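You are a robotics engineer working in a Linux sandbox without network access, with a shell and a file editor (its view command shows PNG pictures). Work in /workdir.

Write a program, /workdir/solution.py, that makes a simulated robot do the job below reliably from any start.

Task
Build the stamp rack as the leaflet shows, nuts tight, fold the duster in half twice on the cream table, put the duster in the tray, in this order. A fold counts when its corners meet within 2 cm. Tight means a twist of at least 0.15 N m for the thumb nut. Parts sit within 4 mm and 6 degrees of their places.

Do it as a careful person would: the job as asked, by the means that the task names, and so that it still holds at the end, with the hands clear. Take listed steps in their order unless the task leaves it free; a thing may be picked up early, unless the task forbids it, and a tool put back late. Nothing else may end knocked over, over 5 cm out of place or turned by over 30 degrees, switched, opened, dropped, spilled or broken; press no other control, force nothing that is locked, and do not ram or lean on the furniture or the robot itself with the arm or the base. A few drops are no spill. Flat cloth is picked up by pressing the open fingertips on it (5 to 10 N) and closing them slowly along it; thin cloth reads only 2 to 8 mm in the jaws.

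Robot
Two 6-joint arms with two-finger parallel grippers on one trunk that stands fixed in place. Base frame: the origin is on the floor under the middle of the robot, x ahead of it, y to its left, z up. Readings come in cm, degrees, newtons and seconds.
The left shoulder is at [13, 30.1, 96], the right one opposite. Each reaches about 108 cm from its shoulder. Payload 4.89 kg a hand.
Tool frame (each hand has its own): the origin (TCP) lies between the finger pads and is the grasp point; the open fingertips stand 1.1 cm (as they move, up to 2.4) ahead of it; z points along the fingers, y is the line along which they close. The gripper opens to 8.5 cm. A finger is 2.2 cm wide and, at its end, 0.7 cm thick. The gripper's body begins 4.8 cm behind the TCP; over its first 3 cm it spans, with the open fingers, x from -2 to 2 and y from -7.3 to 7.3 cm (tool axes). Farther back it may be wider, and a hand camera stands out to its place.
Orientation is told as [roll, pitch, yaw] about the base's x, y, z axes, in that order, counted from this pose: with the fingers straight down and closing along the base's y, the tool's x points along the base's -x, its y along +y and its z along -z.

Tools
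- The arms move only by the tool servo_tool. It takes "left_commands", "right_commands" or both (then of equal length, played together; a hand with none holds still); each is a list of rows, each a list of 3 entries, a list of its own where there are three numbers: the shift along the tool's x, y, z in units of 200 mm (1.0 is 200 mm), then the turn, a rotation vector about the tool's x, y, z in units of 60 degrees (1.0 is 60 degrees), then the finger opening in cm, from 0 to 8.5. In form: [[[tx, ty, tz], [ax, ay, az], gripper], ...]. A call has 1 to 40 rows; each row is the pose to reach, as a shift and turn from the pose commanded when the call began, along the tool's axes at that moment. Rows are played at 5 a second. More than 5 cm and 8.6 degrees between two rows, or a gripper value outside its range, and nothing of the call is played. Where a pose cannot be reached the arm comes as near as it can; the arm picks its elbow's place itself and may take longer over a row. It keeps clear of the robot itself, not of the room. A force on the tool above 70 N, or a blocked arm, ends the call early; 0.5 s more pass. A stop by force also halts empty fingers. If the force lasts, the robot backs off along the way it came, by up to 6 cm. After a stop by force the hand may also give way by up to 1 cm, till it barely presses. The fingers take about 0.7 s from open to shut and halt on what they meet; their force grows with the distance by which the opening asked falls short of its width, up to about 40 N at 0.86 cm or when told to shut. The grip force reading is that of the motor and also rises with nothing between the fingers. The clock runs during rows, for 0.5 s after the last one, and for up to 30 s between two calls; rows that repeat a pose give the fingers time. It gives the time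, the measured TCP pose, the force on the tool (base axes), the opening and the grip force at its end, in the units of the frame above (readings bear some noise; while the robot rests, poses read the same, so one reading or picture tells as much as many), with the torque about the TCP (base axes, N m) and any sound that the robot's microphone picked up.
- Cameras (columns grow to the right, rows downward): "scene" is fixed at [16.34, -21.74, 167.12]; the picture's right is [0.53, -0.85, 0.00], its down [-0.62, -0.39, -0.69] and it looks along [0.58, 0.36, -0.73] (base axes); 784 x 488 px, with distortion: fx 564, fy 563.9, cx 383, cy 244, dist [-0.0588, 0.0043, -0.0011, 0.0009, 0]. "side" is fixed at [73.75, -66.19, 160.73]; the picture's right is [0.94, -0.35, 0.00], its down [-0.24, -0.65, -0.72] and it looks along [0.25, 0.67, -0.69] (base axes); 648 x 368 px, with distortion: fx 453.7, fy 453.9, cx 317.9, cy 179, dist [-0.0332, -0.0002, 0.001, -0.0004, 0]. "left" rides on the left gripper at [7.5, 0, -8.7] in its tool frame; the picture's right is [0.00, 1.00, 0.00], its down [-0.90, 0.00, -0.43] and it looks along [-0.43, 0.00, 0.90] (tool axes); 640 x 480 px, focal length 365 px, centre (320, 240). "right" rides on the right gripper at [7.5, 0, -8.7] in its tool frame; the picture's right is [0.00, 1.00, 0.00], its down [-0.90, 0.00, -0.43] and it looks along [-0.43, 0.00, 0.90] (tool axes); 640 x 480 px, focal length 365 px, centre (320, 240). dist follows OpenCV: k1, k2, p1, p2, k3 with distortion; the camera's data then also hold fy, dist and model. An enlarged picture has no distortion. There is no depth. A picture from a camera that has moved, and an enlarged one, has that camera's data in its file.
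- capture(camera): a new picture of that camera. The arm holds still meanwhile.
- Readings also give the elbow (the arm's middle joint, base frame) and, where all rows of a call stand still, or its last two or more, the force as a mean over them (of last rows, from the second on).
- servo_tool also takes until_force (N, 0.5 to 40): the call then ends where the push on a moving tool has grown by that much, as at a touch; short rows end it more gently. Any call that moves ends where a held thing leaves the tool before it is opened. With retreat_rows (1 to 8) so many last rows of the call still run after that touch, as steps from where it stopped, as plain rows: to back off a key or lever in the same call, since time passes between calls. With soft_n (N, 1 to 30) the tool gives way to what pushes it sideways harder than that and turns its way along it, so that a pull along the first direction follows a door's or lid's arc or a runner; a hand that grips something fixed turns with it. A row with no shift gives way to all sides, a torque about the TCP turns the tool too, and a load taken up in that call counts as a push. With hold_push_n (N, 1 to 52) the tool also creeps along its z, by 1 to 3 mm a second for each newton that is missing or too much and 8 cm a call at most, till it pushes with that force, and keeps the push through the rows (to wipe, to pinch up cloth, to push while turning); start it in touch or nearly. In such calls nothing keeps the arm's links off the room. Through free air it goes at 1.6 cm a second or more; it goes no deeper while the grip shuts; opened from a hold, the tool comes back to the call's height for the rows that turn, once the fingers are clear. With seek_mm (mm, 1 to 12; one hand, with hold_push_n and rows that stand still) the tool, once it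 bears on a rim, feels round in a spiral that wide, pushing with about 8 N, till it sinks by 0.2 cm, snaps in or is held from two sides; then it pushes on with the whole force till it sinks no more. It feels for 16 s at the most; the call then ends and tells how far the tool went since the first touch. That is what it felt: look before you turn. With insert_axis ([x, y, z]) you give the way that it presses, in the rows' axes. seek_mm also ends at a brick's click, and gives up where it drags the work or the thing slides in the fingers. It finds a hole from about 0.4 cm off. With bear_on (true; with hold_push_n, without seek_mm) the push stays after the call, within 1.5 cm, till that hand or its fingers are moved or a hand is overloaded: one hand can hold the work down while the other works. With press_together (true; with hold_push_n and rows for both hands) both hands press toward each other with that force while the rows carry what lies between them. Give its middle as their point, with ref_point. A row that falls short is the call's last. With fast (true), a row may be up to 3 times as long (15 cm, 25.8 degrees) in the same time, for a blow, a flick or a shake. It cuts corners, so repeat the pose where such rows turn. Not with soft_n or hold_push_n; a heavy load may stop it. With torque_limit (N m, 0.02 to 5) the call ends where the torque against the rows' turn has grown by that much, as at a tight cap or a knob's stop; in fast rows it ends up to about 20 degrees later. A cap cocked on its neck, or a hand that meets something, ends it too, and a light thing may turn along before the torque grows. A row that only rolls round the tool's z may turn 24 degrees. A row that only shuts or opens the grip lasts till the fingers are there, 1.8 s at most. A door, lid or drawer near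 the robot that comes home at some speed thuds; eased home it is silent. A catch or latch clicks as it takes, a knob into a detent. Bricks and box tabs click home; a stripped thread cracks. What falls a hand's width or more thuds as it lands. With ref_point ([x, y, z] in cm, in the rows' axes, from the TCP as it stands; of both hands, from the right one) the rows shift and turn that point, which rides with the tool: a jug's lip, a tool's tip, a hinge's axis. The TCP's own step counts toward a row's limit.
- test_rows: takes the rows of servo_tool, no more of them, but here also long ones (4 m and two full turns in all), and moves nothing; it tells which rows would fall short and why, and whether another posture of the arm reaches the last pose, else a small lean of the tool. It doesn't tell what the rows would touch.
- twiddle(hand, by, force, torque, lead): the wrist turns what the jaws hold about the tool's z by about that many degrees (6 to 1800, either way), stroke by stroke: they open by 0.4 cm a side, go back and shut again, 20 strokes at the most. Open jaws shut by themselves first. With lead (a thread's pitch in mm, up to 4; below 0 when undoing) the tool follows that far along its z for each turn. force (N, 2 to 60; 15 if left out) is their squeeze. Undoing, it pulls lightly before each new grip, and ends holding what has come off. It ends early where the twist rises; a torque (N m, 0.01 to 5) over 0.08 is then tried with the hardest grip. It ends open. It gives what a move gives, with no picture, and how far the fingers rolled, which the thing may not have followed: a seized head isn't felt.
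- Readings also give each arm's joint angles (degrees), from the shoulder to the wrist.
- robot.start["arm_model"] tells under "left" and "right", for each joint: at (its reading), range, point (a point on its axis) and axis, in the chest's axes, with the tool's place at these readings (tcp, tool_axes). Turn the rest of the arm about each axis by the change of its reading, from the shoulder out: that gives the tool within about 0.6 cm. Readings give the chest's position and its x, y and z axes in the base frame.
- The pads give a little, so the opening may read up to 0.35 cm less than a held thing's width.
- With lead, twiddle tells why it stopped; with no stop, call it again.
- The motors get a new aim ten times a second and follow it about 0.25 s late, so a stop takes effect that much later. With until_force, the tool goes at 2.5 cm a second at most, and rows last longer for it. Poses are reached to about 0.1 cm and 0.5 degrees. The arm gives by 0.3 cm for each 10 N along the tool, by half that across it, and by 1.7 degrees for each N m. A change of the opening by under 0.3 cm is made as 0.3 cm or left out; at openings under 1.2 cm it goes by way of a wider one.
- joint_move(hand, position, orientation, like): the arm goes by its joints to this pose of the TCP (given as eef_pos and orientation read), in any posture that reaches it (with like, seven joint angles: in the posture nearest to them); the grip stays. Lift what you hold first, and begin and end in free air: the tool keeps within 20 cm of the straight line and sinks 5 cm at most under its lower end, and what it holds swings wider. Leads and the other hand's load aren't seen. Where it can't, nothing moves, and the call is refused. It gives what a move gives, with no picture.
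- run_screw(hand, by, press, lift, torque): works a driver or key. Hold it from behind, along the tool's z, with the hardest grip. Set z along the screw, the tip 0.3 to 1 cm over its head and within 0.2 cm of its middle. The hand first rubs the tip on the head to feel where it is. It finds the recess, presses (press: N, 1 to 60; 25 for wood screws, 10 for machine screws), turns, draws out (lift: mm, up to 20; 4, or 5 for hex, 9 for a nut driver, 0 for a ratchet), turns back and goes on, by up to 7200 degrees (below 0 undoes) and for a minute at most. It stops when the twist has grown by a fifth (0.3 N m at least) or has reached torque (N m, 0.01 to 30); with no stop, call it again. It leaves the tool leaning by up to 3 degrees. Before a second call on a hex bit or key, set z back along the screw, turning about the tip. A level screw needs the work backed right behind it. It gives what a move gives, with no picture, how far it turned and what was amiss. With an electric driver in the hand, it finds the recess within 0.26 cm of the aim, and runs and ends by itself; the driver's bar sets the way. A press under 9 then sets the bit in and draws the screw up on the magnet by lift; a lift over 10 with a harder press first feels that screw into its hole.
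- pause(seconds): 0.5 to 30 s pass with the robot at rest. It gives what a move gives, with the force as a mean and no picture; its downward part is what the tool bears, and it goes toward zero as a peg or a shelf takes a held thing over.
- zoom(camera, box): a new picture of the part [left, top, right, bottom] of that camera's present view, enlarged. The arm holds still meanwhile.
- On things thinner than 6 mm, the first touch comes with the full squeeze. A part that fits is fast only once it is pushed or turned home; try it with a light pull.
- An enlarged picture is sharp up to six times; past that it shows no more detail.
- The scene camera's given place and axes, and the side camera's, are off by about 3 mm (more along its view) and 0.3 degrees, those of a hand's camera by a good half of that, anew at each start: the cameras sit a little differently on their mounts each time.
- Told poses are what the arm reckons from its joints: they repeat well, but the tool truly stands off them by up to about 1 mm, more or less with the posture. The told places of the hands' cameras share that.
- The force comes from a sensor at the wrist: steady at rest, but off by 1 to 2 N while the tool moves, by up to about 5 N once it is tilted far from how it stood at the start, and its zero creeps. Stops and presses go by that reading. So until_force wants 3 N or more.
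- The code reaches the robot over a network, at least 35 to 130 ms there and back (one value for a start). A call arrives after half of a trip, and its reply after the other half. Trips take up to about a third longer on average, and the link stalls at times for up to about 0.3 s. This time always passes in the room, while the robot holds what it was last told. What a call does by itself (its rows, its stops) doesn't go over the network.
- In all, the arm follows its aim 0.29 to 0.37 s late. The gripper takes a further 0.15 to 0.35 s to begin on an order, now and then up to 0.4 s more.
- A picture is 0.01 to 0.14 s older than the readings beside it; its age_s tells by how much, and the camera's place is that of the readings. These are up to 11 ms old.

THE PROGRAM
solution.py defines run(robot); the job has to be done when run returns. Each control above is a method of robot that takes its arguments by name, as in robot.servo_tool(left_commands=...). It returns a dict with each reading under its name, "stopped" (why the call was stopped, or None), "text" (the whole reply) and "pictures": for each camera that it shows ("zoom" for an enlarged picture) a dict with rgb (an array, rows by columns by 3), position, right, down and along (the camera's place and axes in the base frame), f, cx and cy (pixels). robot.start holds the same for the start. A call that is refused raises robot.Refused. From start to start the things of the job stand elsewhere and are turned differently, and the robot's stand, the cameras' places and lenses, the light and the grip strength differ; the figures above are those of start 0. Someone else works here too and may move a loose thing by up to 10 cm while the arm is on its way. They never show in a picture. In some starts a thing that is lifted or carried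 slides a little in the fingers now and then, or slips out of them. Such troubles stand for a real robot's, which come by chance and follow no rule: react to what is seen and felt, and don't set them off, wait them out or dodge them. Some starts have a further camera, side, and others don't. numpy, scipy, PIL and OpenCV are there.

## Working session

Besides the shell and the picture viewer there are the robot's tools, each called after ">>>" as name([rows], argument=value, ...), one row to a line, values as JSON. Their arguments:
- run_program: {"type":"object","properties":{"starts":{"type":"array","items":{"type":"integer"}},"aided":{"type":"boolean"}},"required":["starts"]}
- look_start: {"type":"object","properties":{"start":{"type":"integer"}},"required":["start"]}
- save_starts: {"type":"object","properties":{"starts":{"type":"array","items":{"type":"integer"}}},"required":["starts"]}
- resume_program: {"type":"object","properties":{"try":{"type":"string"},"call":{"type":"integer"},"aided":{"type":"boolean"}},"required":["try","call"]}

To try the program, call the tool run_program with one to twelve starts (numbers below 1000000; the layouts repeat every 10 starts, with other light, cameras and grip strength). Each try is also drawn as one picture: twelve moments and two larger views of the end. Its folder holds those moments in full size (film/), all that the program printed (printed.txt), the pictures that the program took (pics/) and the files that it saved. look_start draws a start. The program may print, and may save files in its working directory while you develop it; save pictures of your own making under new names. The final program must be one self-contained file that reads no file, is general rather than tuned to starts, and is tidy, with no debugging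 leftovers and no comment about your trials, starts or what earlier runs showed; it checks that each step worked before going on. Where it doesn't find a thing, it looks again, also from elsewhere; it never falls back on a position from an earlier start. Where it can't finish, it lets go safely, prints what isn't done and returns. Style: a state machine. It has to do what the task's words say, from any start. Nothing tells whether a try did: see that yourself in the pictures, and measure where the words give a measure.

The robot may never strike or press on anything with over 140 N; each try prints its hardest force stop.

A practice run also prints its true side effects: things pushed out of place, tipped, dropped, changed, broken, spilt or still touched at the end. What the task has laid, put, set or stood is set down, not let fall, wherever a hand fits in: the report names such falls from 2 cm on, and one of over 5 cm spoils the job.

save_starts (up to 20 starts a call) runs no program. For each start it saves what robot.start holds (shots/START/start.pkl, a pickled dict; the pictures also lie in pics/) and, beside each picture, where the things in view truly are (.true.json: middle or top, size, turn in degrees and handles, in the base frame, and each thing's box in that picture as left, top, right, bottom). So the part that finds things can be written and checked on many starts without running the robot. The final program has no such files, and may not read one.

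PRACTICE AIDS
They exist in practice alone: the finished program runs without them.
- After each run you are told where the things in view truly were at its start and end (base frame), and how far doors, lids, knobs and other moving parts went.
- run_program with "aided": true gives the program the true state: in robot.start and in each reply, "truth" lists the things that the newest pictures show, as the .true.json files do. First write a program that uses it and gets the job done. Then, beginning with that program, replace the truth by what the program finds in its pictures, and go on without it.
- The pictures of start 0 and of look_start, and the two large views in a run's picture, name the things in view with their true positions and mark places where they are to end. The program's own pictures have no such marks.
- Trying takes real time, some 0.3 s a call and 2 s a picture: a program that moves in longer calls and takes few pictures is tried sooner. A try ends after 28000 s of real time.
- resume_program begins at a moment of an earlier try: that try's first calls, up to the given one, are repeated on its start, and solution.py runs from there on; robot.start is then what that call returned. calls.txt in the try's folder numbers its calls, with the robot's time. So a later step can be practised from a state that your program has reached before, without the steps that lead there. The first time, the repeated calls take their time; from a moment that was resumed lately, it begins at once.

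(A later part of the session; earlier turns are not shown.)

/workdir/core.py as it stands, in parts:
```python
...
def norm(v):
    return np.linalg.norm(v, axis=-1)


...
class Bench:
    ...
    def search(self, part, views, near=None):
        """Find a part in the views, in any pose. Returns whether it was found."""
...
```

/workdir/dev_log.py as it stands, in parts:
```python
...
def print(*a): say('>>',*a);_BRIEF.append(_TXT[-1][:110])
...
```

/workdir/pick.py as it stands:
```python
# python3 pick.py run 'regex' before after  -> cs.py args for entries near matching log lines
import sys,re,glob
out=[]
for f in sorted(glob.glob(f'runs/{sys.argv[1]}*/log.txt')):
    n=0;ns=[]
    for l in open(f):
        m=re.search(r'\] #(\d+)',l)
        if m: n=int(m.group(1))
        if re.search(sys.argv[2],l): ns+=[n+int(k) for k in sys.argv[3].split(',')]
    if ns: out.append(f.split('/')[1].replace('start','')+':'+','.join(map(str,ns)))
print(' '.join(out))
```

View /workdir/tmp/a.png

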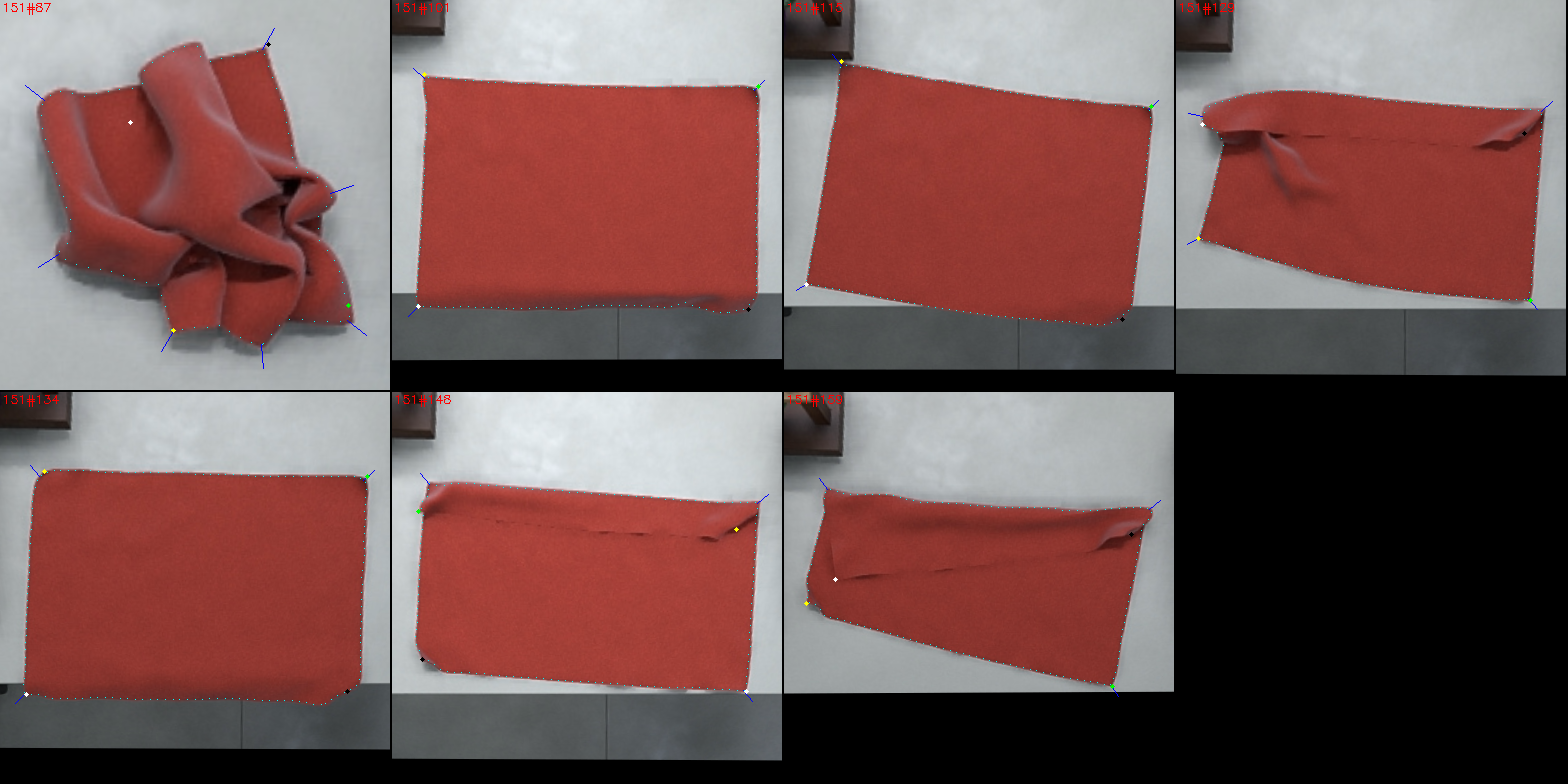

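```bash
cd /workdir && for s in 150 151 152 153 154 155 156 157 158 159; do echo $s $(grep -h ' last \| front \|  tray \|\] tray' runs/043_start$s/log.txt | cut -c1-100 | sed 's/\[[0-9]* [0-9]*s\]//' | head -8 | tr '\n' '|'); done; sed -n 330,352p runs/043_start151/log.txt | cut -c1-220
```

```text
150 front 58.47| tray [82.01 -9.86 76. ] 24.00 0.99| last 20.00 2.80| tray [82.05 -9.74 76. ] 27.00 0.97| last 19.50 1.20| last 8.60 1.20| tray [82.01 -9.86 76. ] 24.00 0.99| tray [ 82.3 -10.51 76. ] 24.00 0.75|
151 front 63.47| tray [ 81.82 -15.36 76. ] 6.00 1.00| last 20.00 1.20| tray [ 81.94 -15.62 76. ] 6.00 1.00| last 20.00 1.20| last 20.00 1.20| tray [ 82.01 -15.52 76. ] 6.00 1.00| last 20.00 1.20|
152 front 58.49| tray [ 77.84 -13.97 76. ] 39.00 0.99| last 23.00 2.80| tray [ 77.85 -13.84 76. ] 39.00 1.00| tray [ 77.84 -13.97 76. ] 39.00 0.99| last 23.00 2.80| tray [ 77.85 -13.84 76. ] 39.00 1.00| last 25.50 1.20|
153 front 63.36| tray [ 85. -16.96 76. ] 12.00 0.99| tray [ 85. -16.96 76. ] 12.00 0.99| last 19.00 2.80| tray [ 84.65 -16.58 76. ] 12.00 0.98| last 19.00 2.80| tray [ 84.79 -16.82 76. ] 12.00 0.98| last 19.00 1.20|
154 front 63.48| tray [ 86.74 -19.51 76. ] -18.00 0.95| last 20.00 2.80| tray [ 86.17 -19.23 76. ] -18.00 0.99| last 20.00 1.20| last 8.60 1.20| tray [ 86.4 -19.4 76. ] -18.00 0.96| tray [ 86.94 -19.08 76. ] -15.00 0.51|
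155 front 58.45| tray [ 78.17 -20.09 76. ] 6.00 1.00| last 22.00 2.80| tray [ 78.29 -20.35 76. ] 6.00 1.00| last 22.50 1.20| last 8.60 1.20| tray [ 78.53 -20.06 76. ] 6.00 1.00| tray [ 78.2 -19.66 76. ] 9.00 0.51|
156 front 58.56| tray [ 78.24 -15.04 76. ] -12.00 1.00| last 22.50 1.20| tray [ 78.27 -15.32 76. ] -12.00 1.00| tray [ 78.24 -15.04 76. ] -12.00 1.00| last 22.50 1.20| tray [ 78.27 -15.32 76. ] -12.00 1.00| last 22.50 1.20|
157 front 58.52| tray [79.65 -9.58 76. ] 3.00 1.00| last 21.00 2.80| tray [79.72 -9.13 76. ] 3.00 0.99| last 21.00 1.20| last 8.60 1.20| tray [79.65 -9.58 76. ] 3.00 1.00| tray [80.43 -9.09 76. ] 3.00 0.50|
158 front 58.28| tray [76.2 -5.3 76. ] 18.00 0.99| last 22.00 2.80| tray [76.48 -5.86 76. ] 18.00 1.00| tray [76.42 -5.97 76. ] 18.00 0.99| last 22.00 2.80| tray [76.48 -5.86 76. ] 18.00 1.00| last 22.00 1.20|
159 front 58.52| tray [ 81.42 -14.52 76. ] 15.00 0.99| last 22.00 2.80| tray [ 81.48 -14.41 76. ] 15.00 0.98| last 22.00 2.80| tray [ 81.29 -14.73 76. ] 15.00 0.98| last 21.50 1.20| last 8.60 1.20|
[448 800s] #95 - ([[71.7, 9.1, 74.1], [83.5, 40.3, 76.6], [65.6, 26.1, 74.1], [87.6, -0.9, 74.1]], 0.58)
[448 800s] #96 area 497 41.6x21.1 ([[71.7, 9.1, 74.1], [83.5, 40.3, 76.6], [65.6, 26.1, 74.1], [87.6, -0.9, 74.1]], 0.58)
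[449 800s] hems 4.70 164.75
[449 800s] #97 - ([[71.7, 9.1, 74.1], [83.5, 40.3, 76.6], [65.6, 26.1, 74.1], [87.6, -0.9, 74.1]], 0.58)
[449 800s] == spread
[451 806s] #98 area 255 28.8x19.9 ([[71.7, 9.1, 74.1], [83.5, 40.3, 76.6], [65.6, 26.1, 74.1], [87.6, -0.9, 74.1]], 0.58)
[452 808s] carry left 0.17 [-0.2  0.1 -0.1] 
[453 809s] touch right [0.4 0.8 2.1] [-0.11  0.08  0.02] [ 0.01  0.04 -0.09] [ 0.58 -1.28  0.  ]
[454 814s] pinched right 0.17 [-1.1  0.7  8.2] [74.69 10.23 76.55] 1
[455 816s] carry left 0.17 [-0.1  0.2  0. ] right 0.17 [0.8 0.8 0.3] 
[456 819s] carry left 0.17 [0.  0.6 0.3] right 0.17 [0.7 0.8 0.1] 
[457 822s] taut 34.98 1.80 34.68
[458 823s] carry left 0.17 [ 0.1  0.5 -0.1] right 0.17 [0.5 0.3 0.5] 
[458 823s] last 20.00 1.20
[459 828s] carry left 0.17 [0.1 0.  0.7] right 0.17 [1.  1.  0.8] 
[460 831s] carry left 0.17 [-0.4 -0.4  0.8] right 0.17 [1.  1.4 0.5] 
[462 836s] carry 
[462 836s] == inspect_duster
[464 840s] #99 area 714 35.3x21.2 ([[84.4, 2.2, 75.6], [86.1, 36.4, 74.4], [62.0, 37.4, 73.2], [61.7, 1.9, 71.7]], 0.95)
[466 842s] #100 area 696 35.3x20.7 ([[84.4, 2.2, 75.6], [86.1, 36.4, 74.4], [62.0, 37.4, 73.2], [61.7, 1.9, 71.7]], 0.95)
[468 844s] #101 area 806 35.4x24.0 ([[84.4, 2.2, 75.6], [86.1, 36.4, 74.4], [62.0, 37.4, 73.2], [61.7, 1.9, 71.7]], 0.95)
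[468 844s] >> view 0 806 35.4x24.0 [23.  24.2 34.3 35.5 41.8 42.3]
[468 844s] == lift_duster
```

```bash
cd /workdir && cat src/50_plan.py | sed -n 1,140p; grep -n "def prepare_site" -A48 src/70_rack.py
```

```text
# ---------------------------------------------------------------- grips and paths

# frame: the tool's pose in the part's frame as the fingers close; held: the same once they have squared the part.
Grasp = namedtuple("Grasp", "frame held width yaw slant cant cost levelling")
Plan = namedtuple("Plan", "part grasp opening target cost")

ACROSS, QUARTERS, ALL_ROUND = (90, -90), (0, 90, -90, 180), range(0, 360, 15)
# Where a part may be gripped: the point between the pads, the width there, how far the
# fingertips pass that point, and the hand's yaws. The first of each list is preferred.
GRIPS = {
    "base": [((0, y, 1.9), 7.0, 0.9, ACROSS) for y in (0, -4, 4, -7, 7)],
    "pad": [((0, 0, 1.3), 4.6, 0.35, ACROSS), ((0, 0, 1.3), 7.2, 0.3, (0, 180)),
            ((0, -1.8, 1.3), 4.6, 0.35, ACROSS), ((0, 1.8, 1.3), 4.6, 0.35, ACROSS)],
    "post": [((0, 0, 8.0), 1.6, 2.0, QUARTERS), ((0, 0, 5.5), 1.6, 0.15, QUARTERS),
             ((0, 0, 8.0), 1.6, 0.15, QUARTERS), ((0, 0, 2.5), 1.6, 0.15, QUARTERS)],
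    "bar": [((-0.2, y, 0.3), 4.0, depth, ACROSS) for depth in (0.8, 0.15) for y in (2.5, -2.5)],
    "nut": [((0, 0, 0.8), 2.45, depth, ALL_ROUND) for depth in (0.48, 0.25)],
    "stamp": [((0, 0, 4.93), 2.2, 0.68, ALL_ROUND), ((0, 0, 1.1), 3.2, 0.55, ALL_ROUND)],
    "knob": [((0, 0, 1.45), 2.6, depth, ALL_ROUND) for depth in (0.85, 0.35)],
}
# A round part that lies on its side may also be gripped end to end, over this length.
LENGTHS = {"nut": 1.4, "stamp": PEG_TOP, "knob": 2.2}
# The gap on each side between pad and part, and the room round the hand: from easy to tight.
LEEWAYS = ((1.1, 0.7), (0.7, 0.35), (0.4, 0.12))


@lru_cache(maxsize=None)
def grasps_of(kind):
    """All the tool poses, in the part's frame, that grip a kind of part."""
    grips = [(anchor, width, depth, [(yaw, turn(Z * yaw)) for yaw in yaws])
             for anchor, width, depth, yaws in GRIPS[kind]]
    if kind in LENGTHS:
        grips.append((Z * LENGTHS[kind] / 2, LENGTHS[kind], 0.55,
                      [(yaw, turn(Z * yaw) @ turn(X * side)) for yaw in ACROSS for side in ACROSS]))
    grasps = []
    for rank, (anchor, width, depth, turns) in enumerate(grips):
        for (yaw, rotation), slant in itertools.product(turns, [*range(-180, 180, 10), -65, -55, -5, 5, 55, 65]):
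            sides = (0.0,) if abs(slant) <= 20 else (0.0, -0.5, 0.5)
            cants = (0, -4, 4, -7, 7, -10, 10) if kind in ("base", "pad", "bar") else (0,)
            for side, cant in itertools.product(sides, cants):
                frame, held = (pose(anchor, rotation @ turn(Y * slant) @ turn(X * angle) @ DOWN)
                               @ pose((side, 0, depth - fingertip(width))) for angle in (cant, 0))
                cost = 4 * rank + 8 * abs(side) + 2 * abs(cant)
                grasps.append(Grasp(frame, held, width, yaw, slant, cant, cost, rotation.T))
    return grasps


class Space:
    """The obstacles on the table as points, for testing poses of the hand and its load."""

    def __init__(self, bench, *without):
        self.parts = bench.known(*without)
        heaps = bench.heaps
        for part in filter(lambda part: part and part.round and part.pose is not None, without):
            heaps = heaps[norm(heaps - part.middle) > part.shape.radius + 3.5]
        clouds = [part.cloud for part in self.parts + bench.fixtures] + [heaps + Z * up for up in (-1.0, 0.5, 2.0)]
        self.points = np.concatenate(clouds)
        self.points = self.points[self.points[:, 2] > TABLE + 0.15]
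        self.points = self.points[np.argsort(self.points[:, 2])]
        self.far = bench.limits[1][0]

    def hits(self, frame, boxes):
        """Whether any obstacle lies in one of the boxes, which are given in the frame."""
        low, high = boxes[:, 0], boxes[:, 1]
        lowest = frame[2, 3] + np.minimum(low * frame[2, :3], high * frame[2, :3]).sum(1).min()
        points = apply(inverse(frame), self.points[np.searchsorted(self.points[:, 2], lowest):])
        points = points[((points > low.min(0)) & (points < high.max(0))).all(1)][:, None]
        return ((points > low) & (points < high)).all(2).any()

    def admits_hand(self, arm, frame, opening, room, under=0.1):
        """Whether the hand fits at a pose, with some room round it and under its fingertips."""
        boxes = hand_boxes(round(opening, 1)).copy()
        margins = np.tile([room, room, under], (len(boxes), 1))
        margins[4:] += 0.3
        margins[-1] += 0.5
        lows = frame[2, 3] + np.minimum(boxes[:, 0] * frame[2, :3], boxes[:, 1] * frame[2, :3]).sum(1)
        fars = frame[0, 3] + np.maximum(boxes[:, 0] * frame[0, :3], boxes[:, 1] * frame[0, :3]).sum(1)
        if (lows < TABLE + margins[:, 2]).any() or (fars > self.far + 0.25 * (lows - TABLE)).any():
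            return False
        if self.hits(frame, boxes + np.stack([-margins, margins], 1)):
            return False
        if frame[2, 2] > -0.8:
            joints = arm.posture(frame).joints
            return joints[:, 2].min() > TABLE + 7 and all(
                segment_distance(self.points[::5], a, b).min() > 6.5 for a, b in zip(joints, joints[1:]))
        return True

    def admits_part(self, part, frame, room):
        """Whether a part's bounding box, grown by some room, is free at a pose."""
        hull = part.shape.hull
        return not self.hits(frame, np.array([[hull.min(0) - room, hull.max(0) + room]]))

    def covers(self, part):
        """Whether another loose part lies on the part or over it."""
        back = inverse(part.pose)
        return any(part.shape.hides(apply(back, other.cloud), apply(back, part.middle - 999 * Z), -0.2).sum() > 3
                   for other in self.parts if other.kind not in ("board", "base") and not other.fitted
                   and norm(other.middle - part.middle) < other.shape.radius + part.shape.radius)


class Planner:
    """Chooses grips, places to put things down, and paths."""

    def __init__(self, bench, arm):
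        self.bench, self.arm = bench, arm

    def strain(self, frame):
        """How awkward a pose of the hand is; None if the arm cannot take it."""
        posture = self.arm.posture(frame)
        if posture.spare < 0 or posture.joints[:, 1].max() > self.bench.limits[1][1] + 8:
            return None
        sideways = frame[:3, 2] @ heading(posture.pan + 90)
        lean, camera_low = angle_between(frame[:3, 2], -Z), max(-frame[2, 0], 0)
        return (abs(posture.roll) / 25 + max(1.5 - posture.spare, 0) * 3 + (lean / 20) ** 2
                + 25 * camera_low ** 2 + 12 * sideways ** 2 + 40 * abs(frame[2, 1]))

    def leeway(self, space, frame, width):
        """The index of the easiest of LEEWAYS with which the hand gets to a pose, or None."""
        if not space.admits_hand(self.arm, frame, width + 0.5, 0.0):
            return None
        way = [frame] + [shifted(frame, by) for by in (-2 * frame[:3, 2], -5 * frame[:3, 2], 3 * Z)]
        for index, (gap, room) in enumerate(LEEWAYS):
            if all(space.admits_hand(self.arm, at, min(width + 2 * gap, WIDE), room) for at in way):
                return index
        return None

    def picks(self, part, grasps):
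        """The grasps that the arm can take on a part as it lies, with their costs."""
        for grasp in grasps:
            frame = part.pose @ grasp.frame
            if frame[2, 2] < -0.38 and abs(frame[2, 1]) < 0.4 and (strain := self.strain(frame)) is not None:
                if not grasp.cant or not self.arm.reaches(part.pose @ grasp.held, 0.5):
                    yield grasp.cost + strain, grasp

    @staticmethod
    def clears_itself(part, grasp):
        """Whether the pads alone touch the part."""
        boxes = hand_boxes(round(grasp.width + 0.2, 1))
        points = apply(inverse(grasp.held), part.shape.cloud)[:, None]
        return not ((points > boxes[:, 0]) & (points < boxes[:, 1])).all(2).any()
112:    def prepare_site(self):
113-        """Move away the small parts that the rack would hem in, and bring the base within reach."""
114-        base, site = self.bench.base, self.site()
115-        for part in self.bench.known():
116-            on_table = self.bench.floor(part.middle, base, part) == TABLE
117-            if part.round and on_table and base.shape.depth(apply(inverse(site), part.cloud)).max() > -2.8:
118-                self.inspect(part)
119-                plan = self.planner.restaging(part)
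120-                if plan:
121-                    self.restage(plan)
122-        if norm(apply(site, base.shape.hull) - apply(base.pose, base.shape.hull)).max() > 0.5:
123-            self.fetch([base], site)
124-            self.put_down(site)
125-            base.pose = level(at_height(base.pose[:3, 3], TABLE), base.yaw)
126-            self.inspect(base)
127-
128-    def sight(self, part, point, radius, ways=freedom([X, Y])):
129-        """Refine a standing part's pose from an enlarged view round one of its points. Returns the shift."""
130-        view = self.rig.look_at(self.arm, [apply(part.pose, point)], radius)
131-        if self.load:
132-            self.load.pose = self.load_pose
133-        fit = fit_shape(part.shape, part.pose, [view], ways, (0.6,) + FINE, self.bench.known(part), point)
134-        shift = apply(fit.pose, point) - apply(part.pose, point)
135-        self.note("sight", part, f"{fit.score:.2f}/{fit.seen}", shift)  #DEV
136-        if fit.score < 0.25 or norm(shift) > 1.0:
137-            self.show("lost", [view], part)  #DEV
138-            raise Setback(f"the {part.name} is not where it should be")
139-        part.pose = fit.pose
140-        self.show("sight", [view], part)  #DEV
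141-        return shift
142-
143-    def height_over(self, target):
144-        return self.load_pose[2, 3] - target[2, 3]
145-
146-    def hold_at(self, frame, point=(0.0, 0.0, 0.0), tries=4):
147-        """Bring the load to a pose, with one of its points right on its place."""
148-        goal = self.hand_for(frame)
149-        if not self.arm.reaches(goal, -0.4):
150-            raise Setback(f"the arm cannot bring the {self.load.name} to its place in this grip")
151-        self.rig.move(self.arm, [goal], step=1.0, rest=1)
152-        self.rig.settle(self.arm, goal, apply(self.hold, point), tries=tries)
153-        self.check_hold()
154-
155-    def peck(self, target, entry, depth, force):
156-        """Lower the load onto a stud or peg, trying round about until it sinks by the given depth."""
157-        for offset in PECKS:
158-            self.hold_at(shifted(target, offset + Z * (entry + 0.4)))
159-            self.lower(entry + 0.7 + 0.05 * force, force)
160-            self.note("peck", self.load, offset, f"{self.height_over(target):.2f}/{entry:.2f}", self.load_pose[:2, 3] - target[:2, 3])  #DEV
```

```bash
cd /workdir && cat > tmp/ov.py <<'E'
import re,glob,sys,numpy as np
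for f in sorted(sum([glob.glob(f'runs/{r}_*/log.txt') for r in sys.argv[1:]],[])):
    front=None;last=None;st=None;tr=None;both=0
    for l in open(f):
        m=re.search(r'\] front ([\d.]+)',l)
        if m: front=float(m.group(1))
        m=re.search(r'== (\w+)',l)
        if m:
            if m.group(1)=='spread': both=st=='inspect_duster'
            st=m.group(1)
        m=re.search(r'\] last ([\d.]+) ([\d.]+)',l)
        if m and st=='spread': last=float(m.group(1)),float(m.group(2))
        m=re.search(r'\((\[\[.*\]\]),',l)
        if m: tr=np.array(eval(m.group(1)))
        m=re.search(r'>> view (\d+) (\d+) (\S+)',l)
        if m and last:
            o=tr[np.argsort(tr[:,0])];n=o[:2][np.argsort(-o[:2,1])];fa=o[2:][np.argsort(-o[2:,1])]
            ov=[(q[0]-front) if q[0]>front else -np.hypot(q[0]-front,q[2]-74.1) for q in n]
            print(f[5:8],f[14:17],'B' if both else ' ',last,'near-last L %.1f R %.1f'%(ov[0]-last[0],ov[1]-last[0]),'ov %.1f %.1f'%tuple(ov),'far-last %.1f %.1f'%tuple(fa[:,0]-front-last[0]),'x %.0f'%(front+last[0]),m.groups());last=None
E
python3 tmp/ov.py 041 042 043; grep -n "def hand_boxes" -A22 src/20_arm.py; grep -n "def site" -A22 src/70_rack.py
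```

```text
041 130   (21.5, 1.2) near-last L -16.4 R -23.3 ov 5.1 -1.8 far-last 5.6 1.0 x 80 ('0', '771', '33.8x24.7')
041 130   (21.5, 1.2) near-last L -18.4 R -22.7 ov 3.1 -1.2 far-last 4.6 1.7 x 80 ('0', '779', '34.7x24.7')
041 130 B (21.5, 1.2) near-last L -20.5 R -17.8 ov 1.0 3.7 far-last 1.8 -1.7 x 80 ('0', '663', '32.4x23.8')
041 130 B (21.5, 1.2) near-last L -20.7 R -21.0 ov 0.8 0.5 far-last 0.9 1.9 x 80 ('0', '771', '32.7x24.5')
041 131   (21.5, 1.2) near-last L -22.8 R -21.8 ov -1.3 -0.3 far-last 1.7 2.4 x 85 ('24', '845', '35.5x24.5')
041 132   (26.0, 1.2) near-last L -10.6 R -21.7 ov 15.4 4.3 far-last -0.8 -1.4 x 84 ('20', '695', '35.6x23.0')
041 133   (23.5, 1.2) near-last L -16.2 R -23.0 ov 7.3 0.5 far-last 0.3 1.2 x 87 ('0', '765', '33.0x24.8')
041 133   (23.5, 1.2) near-last L -19.0 R -21.5 ov 4.5 2.0 far-last 2.8 2.0 x 87 ('24', '810', '35.1x24.7')
041 134   (21.0, 1.2) near-last L -23.5 R -22.8 ov -2.5 -1.8 far-last 0.7 1.2 x 84 ('24', '842', '35.6x24.5')
041 135   (22.5, 1.2) near-last L -18.9 R -21.6 ov 3.6 0.9 far-last 2.5 -2.2 x 81 ('24', '746', '35.4x23.0')
041 136   (23.5, 1.2) near-last L -18.2 R -23.7 ov 5.3 -0.2 far-last 5.1 0.8 x 82 ('24', '834', '35.5x24.7')
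041 137   (21.5, 1.2) near-last L -19.8 R -23.8 ov 1.7 -2.3 far-last 4.2 0.7 x 80 ('24', '846', '35.5x24.9')
041 138   (25.5, 1.2) near-last L -12.5 R -21.3 ov 13.0 4.2 far-last 0.6 -1.5 x 84 ('20', '678', '34.9x21.5')
041 139   (22.0, 1.2) near-last L -19.1 R -23.3 ov 2.9 -1.3 far-last 3.4 1.4 x 81 ('0', '779', '34.7x24.8')
041 139 B (21.5, 1.2) near-last L -20.3 R -21.5 ov 1.2 -0.0 far-last 1.5 -0.6 x 80 ('0', '686', '32.5x22.9')
041 139 B (21.5, 1.2) near-last L -21.0 R -22.9 ov 0.5 -1.4 far-last -2.1 1.6 x 80 ('0', '774', '32.5x24.6')
041 139 B (21.5, 1.2) near-last L -20.8 R -21.3 ov 0.7 0.2 far-last 1.8 -1.5 x 80 ('0', '683', '32.8x23.9')
042 140   (21.5, 1.2) near-last L -19.6 R -20.8 ov 1.9 0.7 far-last 0.0 -2.5 x 80 ('24', '754', '35.7x21.8')
042 141   (21.5, 1.2) near-last L -22.8 R -22.2 ov -1.3 -0.7 far-last 1.4 2.1 x 85 ('24', '854', '35.4x24.7')
042 142   (26.0, 1.2) near-last L -19.5 R -22.9 ov 6.5 3.1 far-last 4.1 0.9 x 84 ('24', '851', '35.5x24.9')
042 143   (23.5, 1.2) near-last L -21.8 R -23.8 ov 1.7 -0.3 far-last 2.2 1.0 x 87 ('24', '854', '35.6x25.0')
042 144   (21.0, 1.2) near-last L -21.4 R -22.8 ov -0.4 -1.8 far-last 3.0 1.8 x 85 ('24', '843', '35.5x24.8')
042 145   (22.5, 1.2) near-last L -21.6 R -19.6 ov 0.9 2.9 far-last 2.7 3.6 x 81 ('24', '842', '35.5x24.5')
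042 146   (24.0, 1.2) near-last L -22.6 R -22.3 ov 1.4 1.7 far-last 1.7 2.2 x 82 ('24', '854', '35.6x24.7')
042 147   (21.5, 1.2) near-last L -19.5 R -20.6 ov 2.0 0.9 far-last 0.3 -1.7 x 80 ('24', '742', '35.5x21.5')
042 148   (25.5, 1.2) near-last L -19.4 R -23.4 ov 6.1 2.1 far-last -2.6 1.1 x 84 ('22', '831', '35.6x24.8')
042 149   (22.0, 1.2) near-last L -21.8 R -23.8 ov 0.2 -1.8 far-last 2.3 0.9 x 81 ('24', '850', '35.6x24.9')
043 150   (19.5, 1.2) near-last L -21.6 R -23.6 ov -2.1 -4.1 far-last 2.4 0.9 x 78 ('24', '757', '35.5x23.5')
043 150   (19.5, 1.2) near-last L -21.8 R -22.8 ov -2.3 -3.3 far-last 2.6 1.1 x 78 ('24', '786', '35.3x24.4')
043 150   (19.5, 1.2) near-last L -20.0 R -22.6 ov -0.5 -3.1 far-last 2.9 0.8 x 78 ('24', '832', '35.5x24.7')
043 151   (20.0, 1.2) near-last L -21.7 R -23.0 ov -1.7 -3.0 far-last 2.6 0.9 x 83 ('0', '806', '35.4x24.0')
043 151   (20.0, 1.2) near-last L -17.7 R -22.7 ov 2.3 -2.7 far-last 6.6 1.2 x 83 ('0', '839', '35.4x24.9')
043 151   (20.0, 1.2) near-last L -12.7 R -19.2 ov 7.3 0.8 far-last -2.1 -1.8 x 83 ('0', '635', '35.6x20.0')
043 151 B (20.0, 1.2) near-last L -21.2 R -22.0 ov -1.2 -2.0 far-last 2.0 1.2 x 83 ('0', '833', '35.7x24.1')
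043 151   (20.0, 1.2) near-last L -16.5 R -19.8 ov 3.5 0.2 far-last -1.4 -2.8 x 83 ('0', '688', '35.5x20.1')
043 151   (20.0, 1.2) near-last L -9.4 R -18.5 ov 10.6 1.5 far-last -6.8 -1.8 x 83 ('0', '570', '35.5x20.0')
043 152   (25.5, 1.2) near-last L -14.9 R -21.1 ov 10.6 4.4 far-last -0.3 -1.0 x 84 ('22', '718', '35.1x22.0')
043 153   (19.0, 1.2) near-last L -15.1 R -20.8 ov 3.9 -1.8 far-last 0.3 -1.5 x 82 ('22', '744', '35.6x21.7')
043 154   (20.0, 1.2) near-last L -21.8 R -22.7 ov -1.8 -2.7 far-last 2.7 1.4 x 83 ('24', '825', '35.5x24.6')
043 155   (22.5, 1.2) near-last L -21.7 R -20.7 ov 0.8 1.8 far-last -2.9 -1.5 x 81 ('24', '750', '35.7x21.6')
043 156   (23.0, 1.2) near-last L -16.7 R -19.9 ov 6.3 3.1 far-last 0.5 -0.5 x 82 ('23', '735', '35.6x21.9')
043 156   (23.0, 1.2) near-last L -15.1 R -19.2 ov 7.9 3.8 far-last 0.3 -3.8 x 82 ('22', '688', '35.5x20.3')
043 157   (21.0, 1.2) near-last L -19.8 R -22.7 ov 1.2 -1.7 far-last 3.1 1.1 x 80 ('24', '846', '35.5x24.8')
043 158   (22.0, 1.2) near-last L -21.6 R -21.1 ov 0.4 0.9 far-last 2.5 2.6 x 80 ('24', '817', '35.6x24.4')
043 159   (21.5, 1.2) near-last L -23.2 R -23.9 ov -1.7 -2.4 far-last 1.1 0.8 x 80 ('24', '845', '35.6x24.4')
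15:def hand_boxes(opening):
16-    """The hand as boxes (low and high corner, tool frame); the first four are the fingers."""
17-    tip, gap, outer = fingertip(opening), opening / 2, 6.3 + 0.12 * opening
18-    paired = [(1.1, gap, gap + 0.7, tip - 3.8, tip),
19-              (0.8, gap + 0.7, gap + 1.35, tip - 3.8, tip - 0.65),
20-              (1.9, max(gap - 0.3, 0), gap + 3.0, tip - 5.4, tip - 3.8),
21-              (2.0, min(gap, 2.5), (gap + 3.6 + outer) / 2, tip - 6.9, tip - 5.4),
22-              (2.0, min(gap, 2.5), outer, -9.6, tip - 6.9)]
23-    boxes = []
24-    for half, near, far, back, front in paired:
25-        boxes += [((-half, near, back), (half, far, front)), ((-half, -far, back), (half, -near, front))]
26-    boxes += [((-1.6, -4.3, -9.6), (1.6, 4.3, -4.8)), ((-3.6, -3.8, -20), (3.6, 3.8, -9.6)),
27-              ((-5.4, -1.6, -12.5), (-3, 1.6, -8)), ((3, -1.5, -13), (10, 1.5, -7.9))]
28-    return np.array(boxes)
29-
30-
31-class Arm:
32-    """One arm: its readings, the pose it was last told to take, and what it can reach."""
33-
34-    def __init__(self, side, start):
35-        self.side = side
36-        model = start["arm_model"][side]
37-        point, axis = np.array(model["point"]), np.array(model["axis"])
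97:    def site(self):
98-        """Where to build: where the base is, or a little nearer if the far nut would be out of reach there."""
99-        base = self.bench.base
100-        if self.spare_at(base.pose) > 0.7 and base.tilt < 3:
101-            return base.pose
102-        if self.home is None or norm(self.home[:3, 3] - base.pose[:3, 3]) > 5:
103-            self.home = level(at_height(base.pose[:3, 3], TABLE), base.yaw)
104-        space = Space(self.bench, *(part for part in self.bench.parts if part.round or part is base))
105-        outward, options = self.arm.outward(base.middle), [(self.spare_at(self.home), self.home)]
106-        for distance, aside, yaw in itertools.product(np.arange(0.6, 4.3, 0.6), range(-60, 61, 20), range(-8, 9, 4)):
107-            site = shifted(self.home @ level((0, 0, 0), yaw), -distance * heading(outward + aside))
108-            if space.admits_part(base, site, 0.8):
109-                options.append((min(self.spare_at(site), 2.2) - 0.1 * distance - 0.02 * abs(yaw), site))
110-        return max(options, key=lambda option: option[0])[1]
111-
112-    def prepare_site(self):
113-        """Move away the small parts that the rack would hem in, and bring the base within reach."""
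114-        base, site = self.bench.base, self.site()
115-        for part in self.bench.known():
116-            on_table = self.bench.floor(part.middle, base, part) == TABLE
117-            if part.round and on_table and base.shape.depth(apply(inverse(site), part.cloud)).max() > -2.8:
118-                self.inspect(part)
119-                plan = self.planner.restaging(part)
```

```bash
cd /workdir && for r in 043_start152 043_start158 041_start138; do echo == $r; grep -B14 'spread: the duster is not' runs/$r/log.txt | cut -c1-190; done
```

```text
== 043_start152
[510 889s] carry left 0.16 [ 0.2  0.3 -0.3] 
[512 893s] tray [ 77.85 -13.84  76.  ] 39.00 1.00
[512 893s] #110 - ([[63.0, 26.1, 74.5], [84.5, -1.0, 74.9], [66.0, 11.4, 74.1], [81.5, 40.2, 77.8]], 0.57)
[512 893s] #111 area 511 42.5x21.1 ([[63.0, 26.1, 74.5], [84.5, -1.0, 74.9], [66.0, 11.4, 74.1], [81.5, 40.2, 77.8]], 0.57)
[513 893s] hems 5.13 111.59
[513 893s] #112 - ([[63.0, 26.1, 74.5], [84.5, -1.0, 74.9], [66.0, 11.4, 74.1], [81.5, 40.2, 77.8]], 0.57)
[513 893s] == spread
[515 898s] #113 area 259 24.8x22.3 ([[63.0, 26.1, 74.5], [84.5, -1.0, 74.9], [66.0, 11.4, 74.1], [81.5, 40.2, 77.8]], 0.57)
[516 900s] carry left 0.16 [ 0.3  0.3 -0.1] 
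[517 901s] touch right [ 0.1 -0.1  1.6] [ 0.03 -0.02  0.02] [-0.    0.06 -0.11] [ 0.15 -1.29  0.  ]
[518 906s] pinched right 0.12 [-2.2  0.1  8.2] [69.08 11.87 76.54] 2
[519 908s] carry left 0.16 [ 0.3  0.6 -0.4] right 0.08 [ 0.2 -0.4  0. ] 
[520 911s] !! stopped in row 11 (right hand): the held thing left the tool; the commanded pose is now the measured one
[522 913s] carry left 0.16 [ 0.2  0.4 -0.5] right 0.0 [-0.4  0.5  0. ] 
[522 913s] >> spread: the duster is not in the fingers
== 043_start158
[513 876s] carry right 0.15 [-1.6  1.8  2.1] left 0.15 [-0.1 -0.6  0.3] 
[515 881s] carry left 0.15 [-0.3 -0.3  0.2] 
[517 885s] tray [76.48 -5.86 76.  ] 18.00 1.00
[517 885s] #110 - ([[68.7, 20.7, 74.1], [80.3, 50.9, 78.3], [62.1, 37.9, 74.1], [82.4, 9.3, 74.4]], 0.59)
[517 885s] #111 area 523 43.1x21.9 ([[68.7, 20.7, 74.1], [80.3, 50.9, 78.3], [62.1, 37.9, 74.1], [82.4, 9.3, 74.4]], 0.59)
[518 885s] hems 5.14 162.89
[518 885s] #112 - ([[68.7, 20.7, 74.1], [80.3, 50.9, 78.3], [62.1, 37.9, 74.1], [82.4, 9.3, 74.4]], 0.59)
[518 885s] == spread
[520 890s] #113 area 257 28.4x19.8 ([[68.7, 20.7, 74.1], [80.3, 50.9, 78.3], [62.1, 37.9, 74.1], [82.4, 9.3, 74.4]], 0.59)
[521 892s] carry left 0.15 [ 0.3 -0.6  0.4] 
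[522 894s] touch right [-1.7  1.   4.3] [-0.17 -0.22  0.02] [-0.01  0.03 -0.11] [ 0.34 -1.36  0.  ]
[523 899s] pinched right 0.08 [-2.7  0.6  7.8] [71.74 21.5  76.56] 2
[524 900s] !! stopped in row 4 (right hand): the held thing left the tool; the commanded pose is now the measured one
[525 902s] carry left 0.15 [ 0.3 -0.6  0.2] right 0.0 [-1.   1.1  2.7] 
[525 902s] >> spread: the duster is not in the fingers
== 041_start138
[69 125s] last 23.00 2.80
[70 129s] carry right 0.15 [-0.5  0.3 -0.1] left 0.15 [-0.2 -0.4  0. ] 
[71 133s] carry right 0.15 [-0.5  0.1  0.2] left 0.15 [-0.6 -0.2 -0.3] 
[73 138s] carry left 0.15 [-0.1  0.2  0. ] 
[75 142s] #9 area 512 41.9x21.7 ([[68.9, 22.8, 74.1], [81.6, 52.3, 77.3], [63.6, 38.1, 74.1], [85.7, 10.6, 74.2]], 0.57)
[76 142s] hems 4.87 135.82
[76 142s] #10 - ([[68.9, 22.8, 74.1], [81.6, 52.3, 77.3], [63.6, 38.1, 74.1], [85.7, 10.6, 74.2]], 0.57)
[76 142s] == spread
[78 146s] #11 area 296 25.9x22.1 ([[68.9, 22.8, 74.1], [81.6, 52.3, 77.3], [63.6, 38.1, 74.1], [85.7, 10.6, 74.2]], 0.57)
[79 148s] carry left 0.15 [-0.1 -0.2  0. ] 
[80 150s] touch right [-0.3 -0.1  1.5] [-0.04 -0.01  0.01] [-0.02 -0.02 -0.07] [11.91  1.92 -0.  ]
[81 155s] pinched right 0.05 [-3.   0.   7.9] [71.87 23.68 76.6 ] 12
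[82 156s] !! stopped in row 4 (right hand): the held thing left the tool; the commanded pose is now the measured one
[83 158s] carry left 0.15 [ 0.3 -0.1 -0.3] right 0.0 [-0.3  0.2  1. ] 
[83 158s] >> spread: the duster is not in the fingers
```

```bash
cd /workdir && export PYTHONPATH=$PYTHONPATH:/workdir && python3 cs.py -4 $(python3 pick.py 04[123] 'spread: the duster is not' -2,-1,0,1)
```

```text
(no output)
```

View /workdir/tmp/a.png

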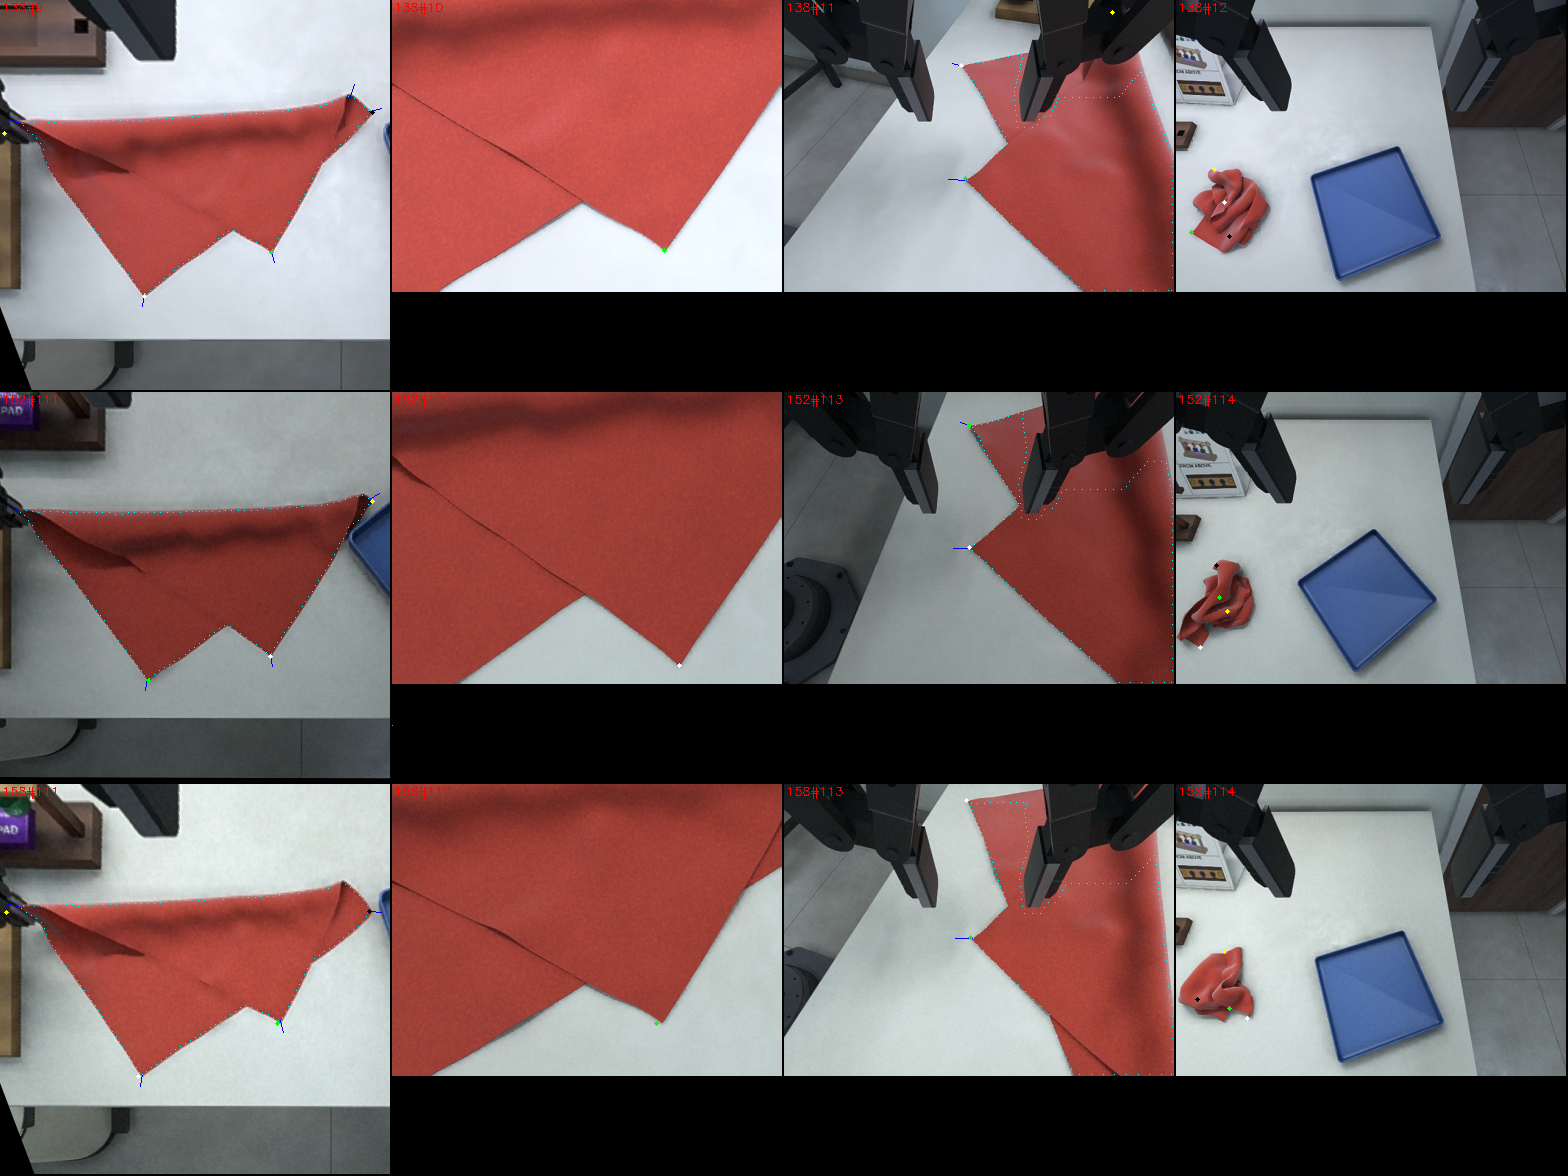

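```bash
cd /workdir && export PYTHONPATH=$PYTHONPATH:/workdir && cat > tmp/tc.py <<'E'
import re,glob,sys,numpy as np,itertools
for f in sorted(sum([glob.glob(f'runs/{r}_*/log.txt') for r in sys.argv[1:]],[])):
    out=''
    for l in open(f):
        m=re.search(r'\((\[\[.*\]\]),',l)
        if m: tr=np.array(eval(m.group(1)))
        m=re.search(r'>> (view|smoothed) (\d+) (\d+)',l)
        if m: v=m.group(1)[0]+m.group(3)
        m=re.search(r'\] clamped (\d+) (\S+)',l)
        if m: cl=m.groups()
        m=re.search(r'>> (packet|tray|patted) (\d+) (\S+)',l)
        if m:
            g=max(np.linalg.norm(a-b) for a,b in itertools.combinations(tr,2));h=max(np.linalg.norm((a-b)[:2]) for a,b in itertools.combinations(tr,2))
            if m.group(1)=='packet': out=v+' '
            else: out+=' %s %s '%cl
            out+='%s %s g%.1f/%.1f z %s |'%(m.group(1)[0],m.group(3),g,h,' '.join('%.1f'%z for z in tr[:,2]-74))
    if out: print(f[5:8],f[14:17],out)
E
python3 tmp/tc.py 039 040 041 042 043; python3 cs.py -5 $(python3 pick.py 043_start157 '>> tray' -5,-4,-3,-2,0) $(python3 pick.py 042_start148 '>> tray' -5,-4,-3,-2,0)  $(python3 pick.py 043_start153 '>> tray' -5,-4,-3,-2,0) $(python3 pick.py 043_start155 '>> tray' -5,-4,-3,-2,0)
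```

```text
039 112 s838 p 17.8x12.9 g0.6/0.4 z 0.4 0.2 0.1 0.5 | 0 0.44 t 17.5x12.6 g0.6/0.5 z 0.8 0.7 0.5 1.0 |
039 113 s854 p 18.0x12.9 g0.8/0.6 z 0.1 0.7 0.4 0.3 |
039 114 s844 p 18.1x12.8 g1.3/0.9 z 0.1 0.8 0.9 -0.1 | 0 0.48 t 17.8x12.7 g1.2/0.7 z 0.6 1.3 1.5 0.5 |
039 115 s852 p 17.7x12.7 g1.0/0.9 z 0.1 0.6 0.4 0.2 | 0 0.48 t 17.5x12.7 g0.8/0.5 z 0.5 1.1 0.8 0.6 |
039 116 s836 p 17.8x12.8 g1.1/1.1 z 0.4 0.2 0.1 0.9 | 0 0.43 t 17.6x12.8 g1.2/1.2 z 0.8 0.6 0.5 1.5 |
039 117 s838 p 19.0x13.0 g3.5/3.2 z 1.1 0.3 0.1 1.5 |
039 118 s812 p 17.8x12.9 g1.5/1.3 z 0.4 0.2 0.1 0.9 | 0 0.61 t 17.8x12.8 g1.6/1.5 z 0.9 0.8 0.5 1.2 |
039 119 s851 p 18.0x13.0 g1.5/1.3 z 0.1 1.2 0.7 0.1 | 0 0.48 t 17.6x12.8 g1.3/0.8 z 0.5 1.7 1.1 0.6 |
040 120 s854 p 17.9x12.9 g2.0/1.8 z 0.5 -0.4 -0.3 0.3 | 0 0.64 t 17.9x12.9 g1.7/1.6 z 1.4 0.5 0.6 1.2 |
040 121 s847 p 20.0x13.9 g9.9/9.8 z -1.0 -1.3 0.1 -1.4 |
040 122 s839 p 17.6x12.8 g1.1/0.8 z 0.9 -0.2 0.4 0.6 | 0 0.48 t 17.7x12.8 g1.1/0.8 z 1.3 0.5 0.9 1.2 |
040 124 s818 p 18.2x14.4 g9.5/9.4 z 0.4 -0.2 0.0 1.4 |
040 125 s852 p 18.2x13.5 g3.4/3.1 z 0.1 0.7 0.0 -1.4 |
040 128 s845 p 17.7x12.7 g1.0/0.9 z 0.1 0.6 0.4 0.2 | 0 0.45 t 17.6x12.8 g1.2/1.1 z 0.5 1.1 0.8 0.7 |
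041 131 s845 p 17.9x12.7 g1.4/1.2 z 0.1 0.8 0.5 0.3 | 0 0.48 t 17.8x12.8 g0.9/0.9 z 0.5 1.3 0.9 0.7 |
041 133 s810 p 17.9x12.9 g1.3/1.1 z 0.2 0.7 0.6 -0.3 | 0 0.52 t 17.6x12.8 g0.8/0.7 z 0.6 1.1 1.1 0.5 |
041 134 s843 p 18.0x12.8 g1.1/1.1 z 0.4 0.2 0.1 0.6 | 0 0.65 t 17.8x12.8 g0.7/0.5 z 0.7 0.7 0.5 1.1 |
041 135 v746 p 17.7x12.6 g1.4/0.8 z 0.0 1.4 0.5 0.2 | 0 0.49 t 17.6x12.9 g1.3/0.7 z 0.5 1.7 0.9 0.6 |
041 136 s836 p 17.8x12.7 g0.9/0.9 z 0.5 0.3 0.1 0.6 | 0 0.51 t 17.7x13.0 g1.2/1.2 z 0.8 0.6 0.5 1.2 |
041 137 s847 p 17.9x12.8 g0.9/0.8 z 0.4 0.1 0.1 0.6 | 0 0.47 t 17.7x13.0 g1.0/1.0 z 0.8 0.7 0.5 1.1 |
042 140 v754 p 17.8x13.0 g1.5/0.9 z 1.1 1.5 0.1 1.3 | 0 0.64 t 17.7x12.8 g1.2/1.0 z 1.2 1.6 0.5 1.4 |
042 141 s855 p 17.8x12.9 g0.9/0.9 z 0.1 0.8 0.4 0.3 | 0 0.48 t 17.5x12.8 g0.8/0.8 z 0.5 1.2 0.8 0.7 |
042 142 s853 p 18.0x13.1 g1.4/1.4 z 0.6 1.1 0.1 0.9 | 0 0.51 t 17.6x13.1 g1.5/1.4 z 0.8 1.4 0.5 1.2 |
042 143 s855 p 18.0x12.9 g0.9/0.8 z 0.1 0.8 0.5 0.1 | 0 0.56 t 17.6x12.8 g0.8/0.6 z 0.5 1.3 0.9 0.7 |
042 144 s843 p 17.9x12.8 g1.1/1.1 z 0.1 1.1 0.9 0.8 | 0 0.49 t 17.9x12.9 g1.1/1.1 z 0.5 1.6 1.2 1.0 |
042 146 s855 p 17.7x12.7 g0.7/0.4 z 0.5 0.4 0.1 0.7 | 0 0.44 t 17.5x13.4 g1.1/1.1 z 1.0 0.8 0.6 1.1 |
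042 147 v742 p 17.7x12.7 g1.7/0.8 z 0.1 1.6 0.5 0.0 | 0 0.49 t 17.6x12.8 g1.5/0.9 z 0.5 1.9 0.9 0.6 |
042 148 s834 p 17.9x12.9 g3.1/2.8 z 0.2 2.3 0.6 0.8 | 0 0.55 t 17.9x13.3 g2.5/1.6 z 0.5 2.4 0.9 1.2 |
042 149 s852 p 17.9x13.0 g1.4/1.4 z 0.1 1.1 0.5 0.6 | 0 0.64 t 17.8x12.9 g1.4/1.4 z 0.5 1.7 0.9 1.0 |
043 152 v718 p 17.9x12.9 g1.9/0.9 z 0.4 0.9 1.4 -0.3 | 0 0.44 t 17.7x12.9 g1.4/0.9 z 0.6 1.4 1.6 0.5 |
043 153 v744 p 17.8x12.8 g1.8/1.4 z 0.1 1.5 1.3 0.0 | 0 0.45 t 17.5x12.8 g1.7/1.3 z 0.5 1.9 1.8 0.7 |
043 154 s826 p 17.7x12.8 g0.9/0.8 z 0.4 0.3 0.1 0.9 | 0 0.51 t 17.6x12.9 g1.0/1.0 z 0.8 0.8 0.5 1.4 |
043 155 v750 p 17.9x12.9 g1.0/0.8 z 0.1 0.8 0.3 0.2 | 0 0.43 t 17.8x12.8 g1.0/0.9 z 0.5 1.2 0.9 0.7 |
043 156 v688 p 17.8x12.8 g1.3/0.7 z 0.4 0.2 0.1 1.3 | 0 0.47 t 17.7x12.7 g1.1/0.8 z 0.8 0.7 0.5 1.5 |
043 157 s853 p 17.9x12.9 g1.9/1.3 z 0.4 0.2 0.1 1.6 | 0 0.48 t 17.7x13.3 g2.1/1.5 z 0.9 0.7 0.5 2.1 |
043 158 s817 p 17.7x12.8 g1.6/1.4 z 0.7 -0.2 0.1 0.9 | 0 0.46 t 17.6x12.8 g1.1/1.0 z 1.0 0.5 0.6 1.2 |
043 159 s845 p 18.0x12.9 g1.5/1.4 z 0.1 0.6 0.5 0.2 | 0 0.40 t 17.8x12.7 g1.4/1.3 z 0.5 1.1 0.9 0.6 |
```

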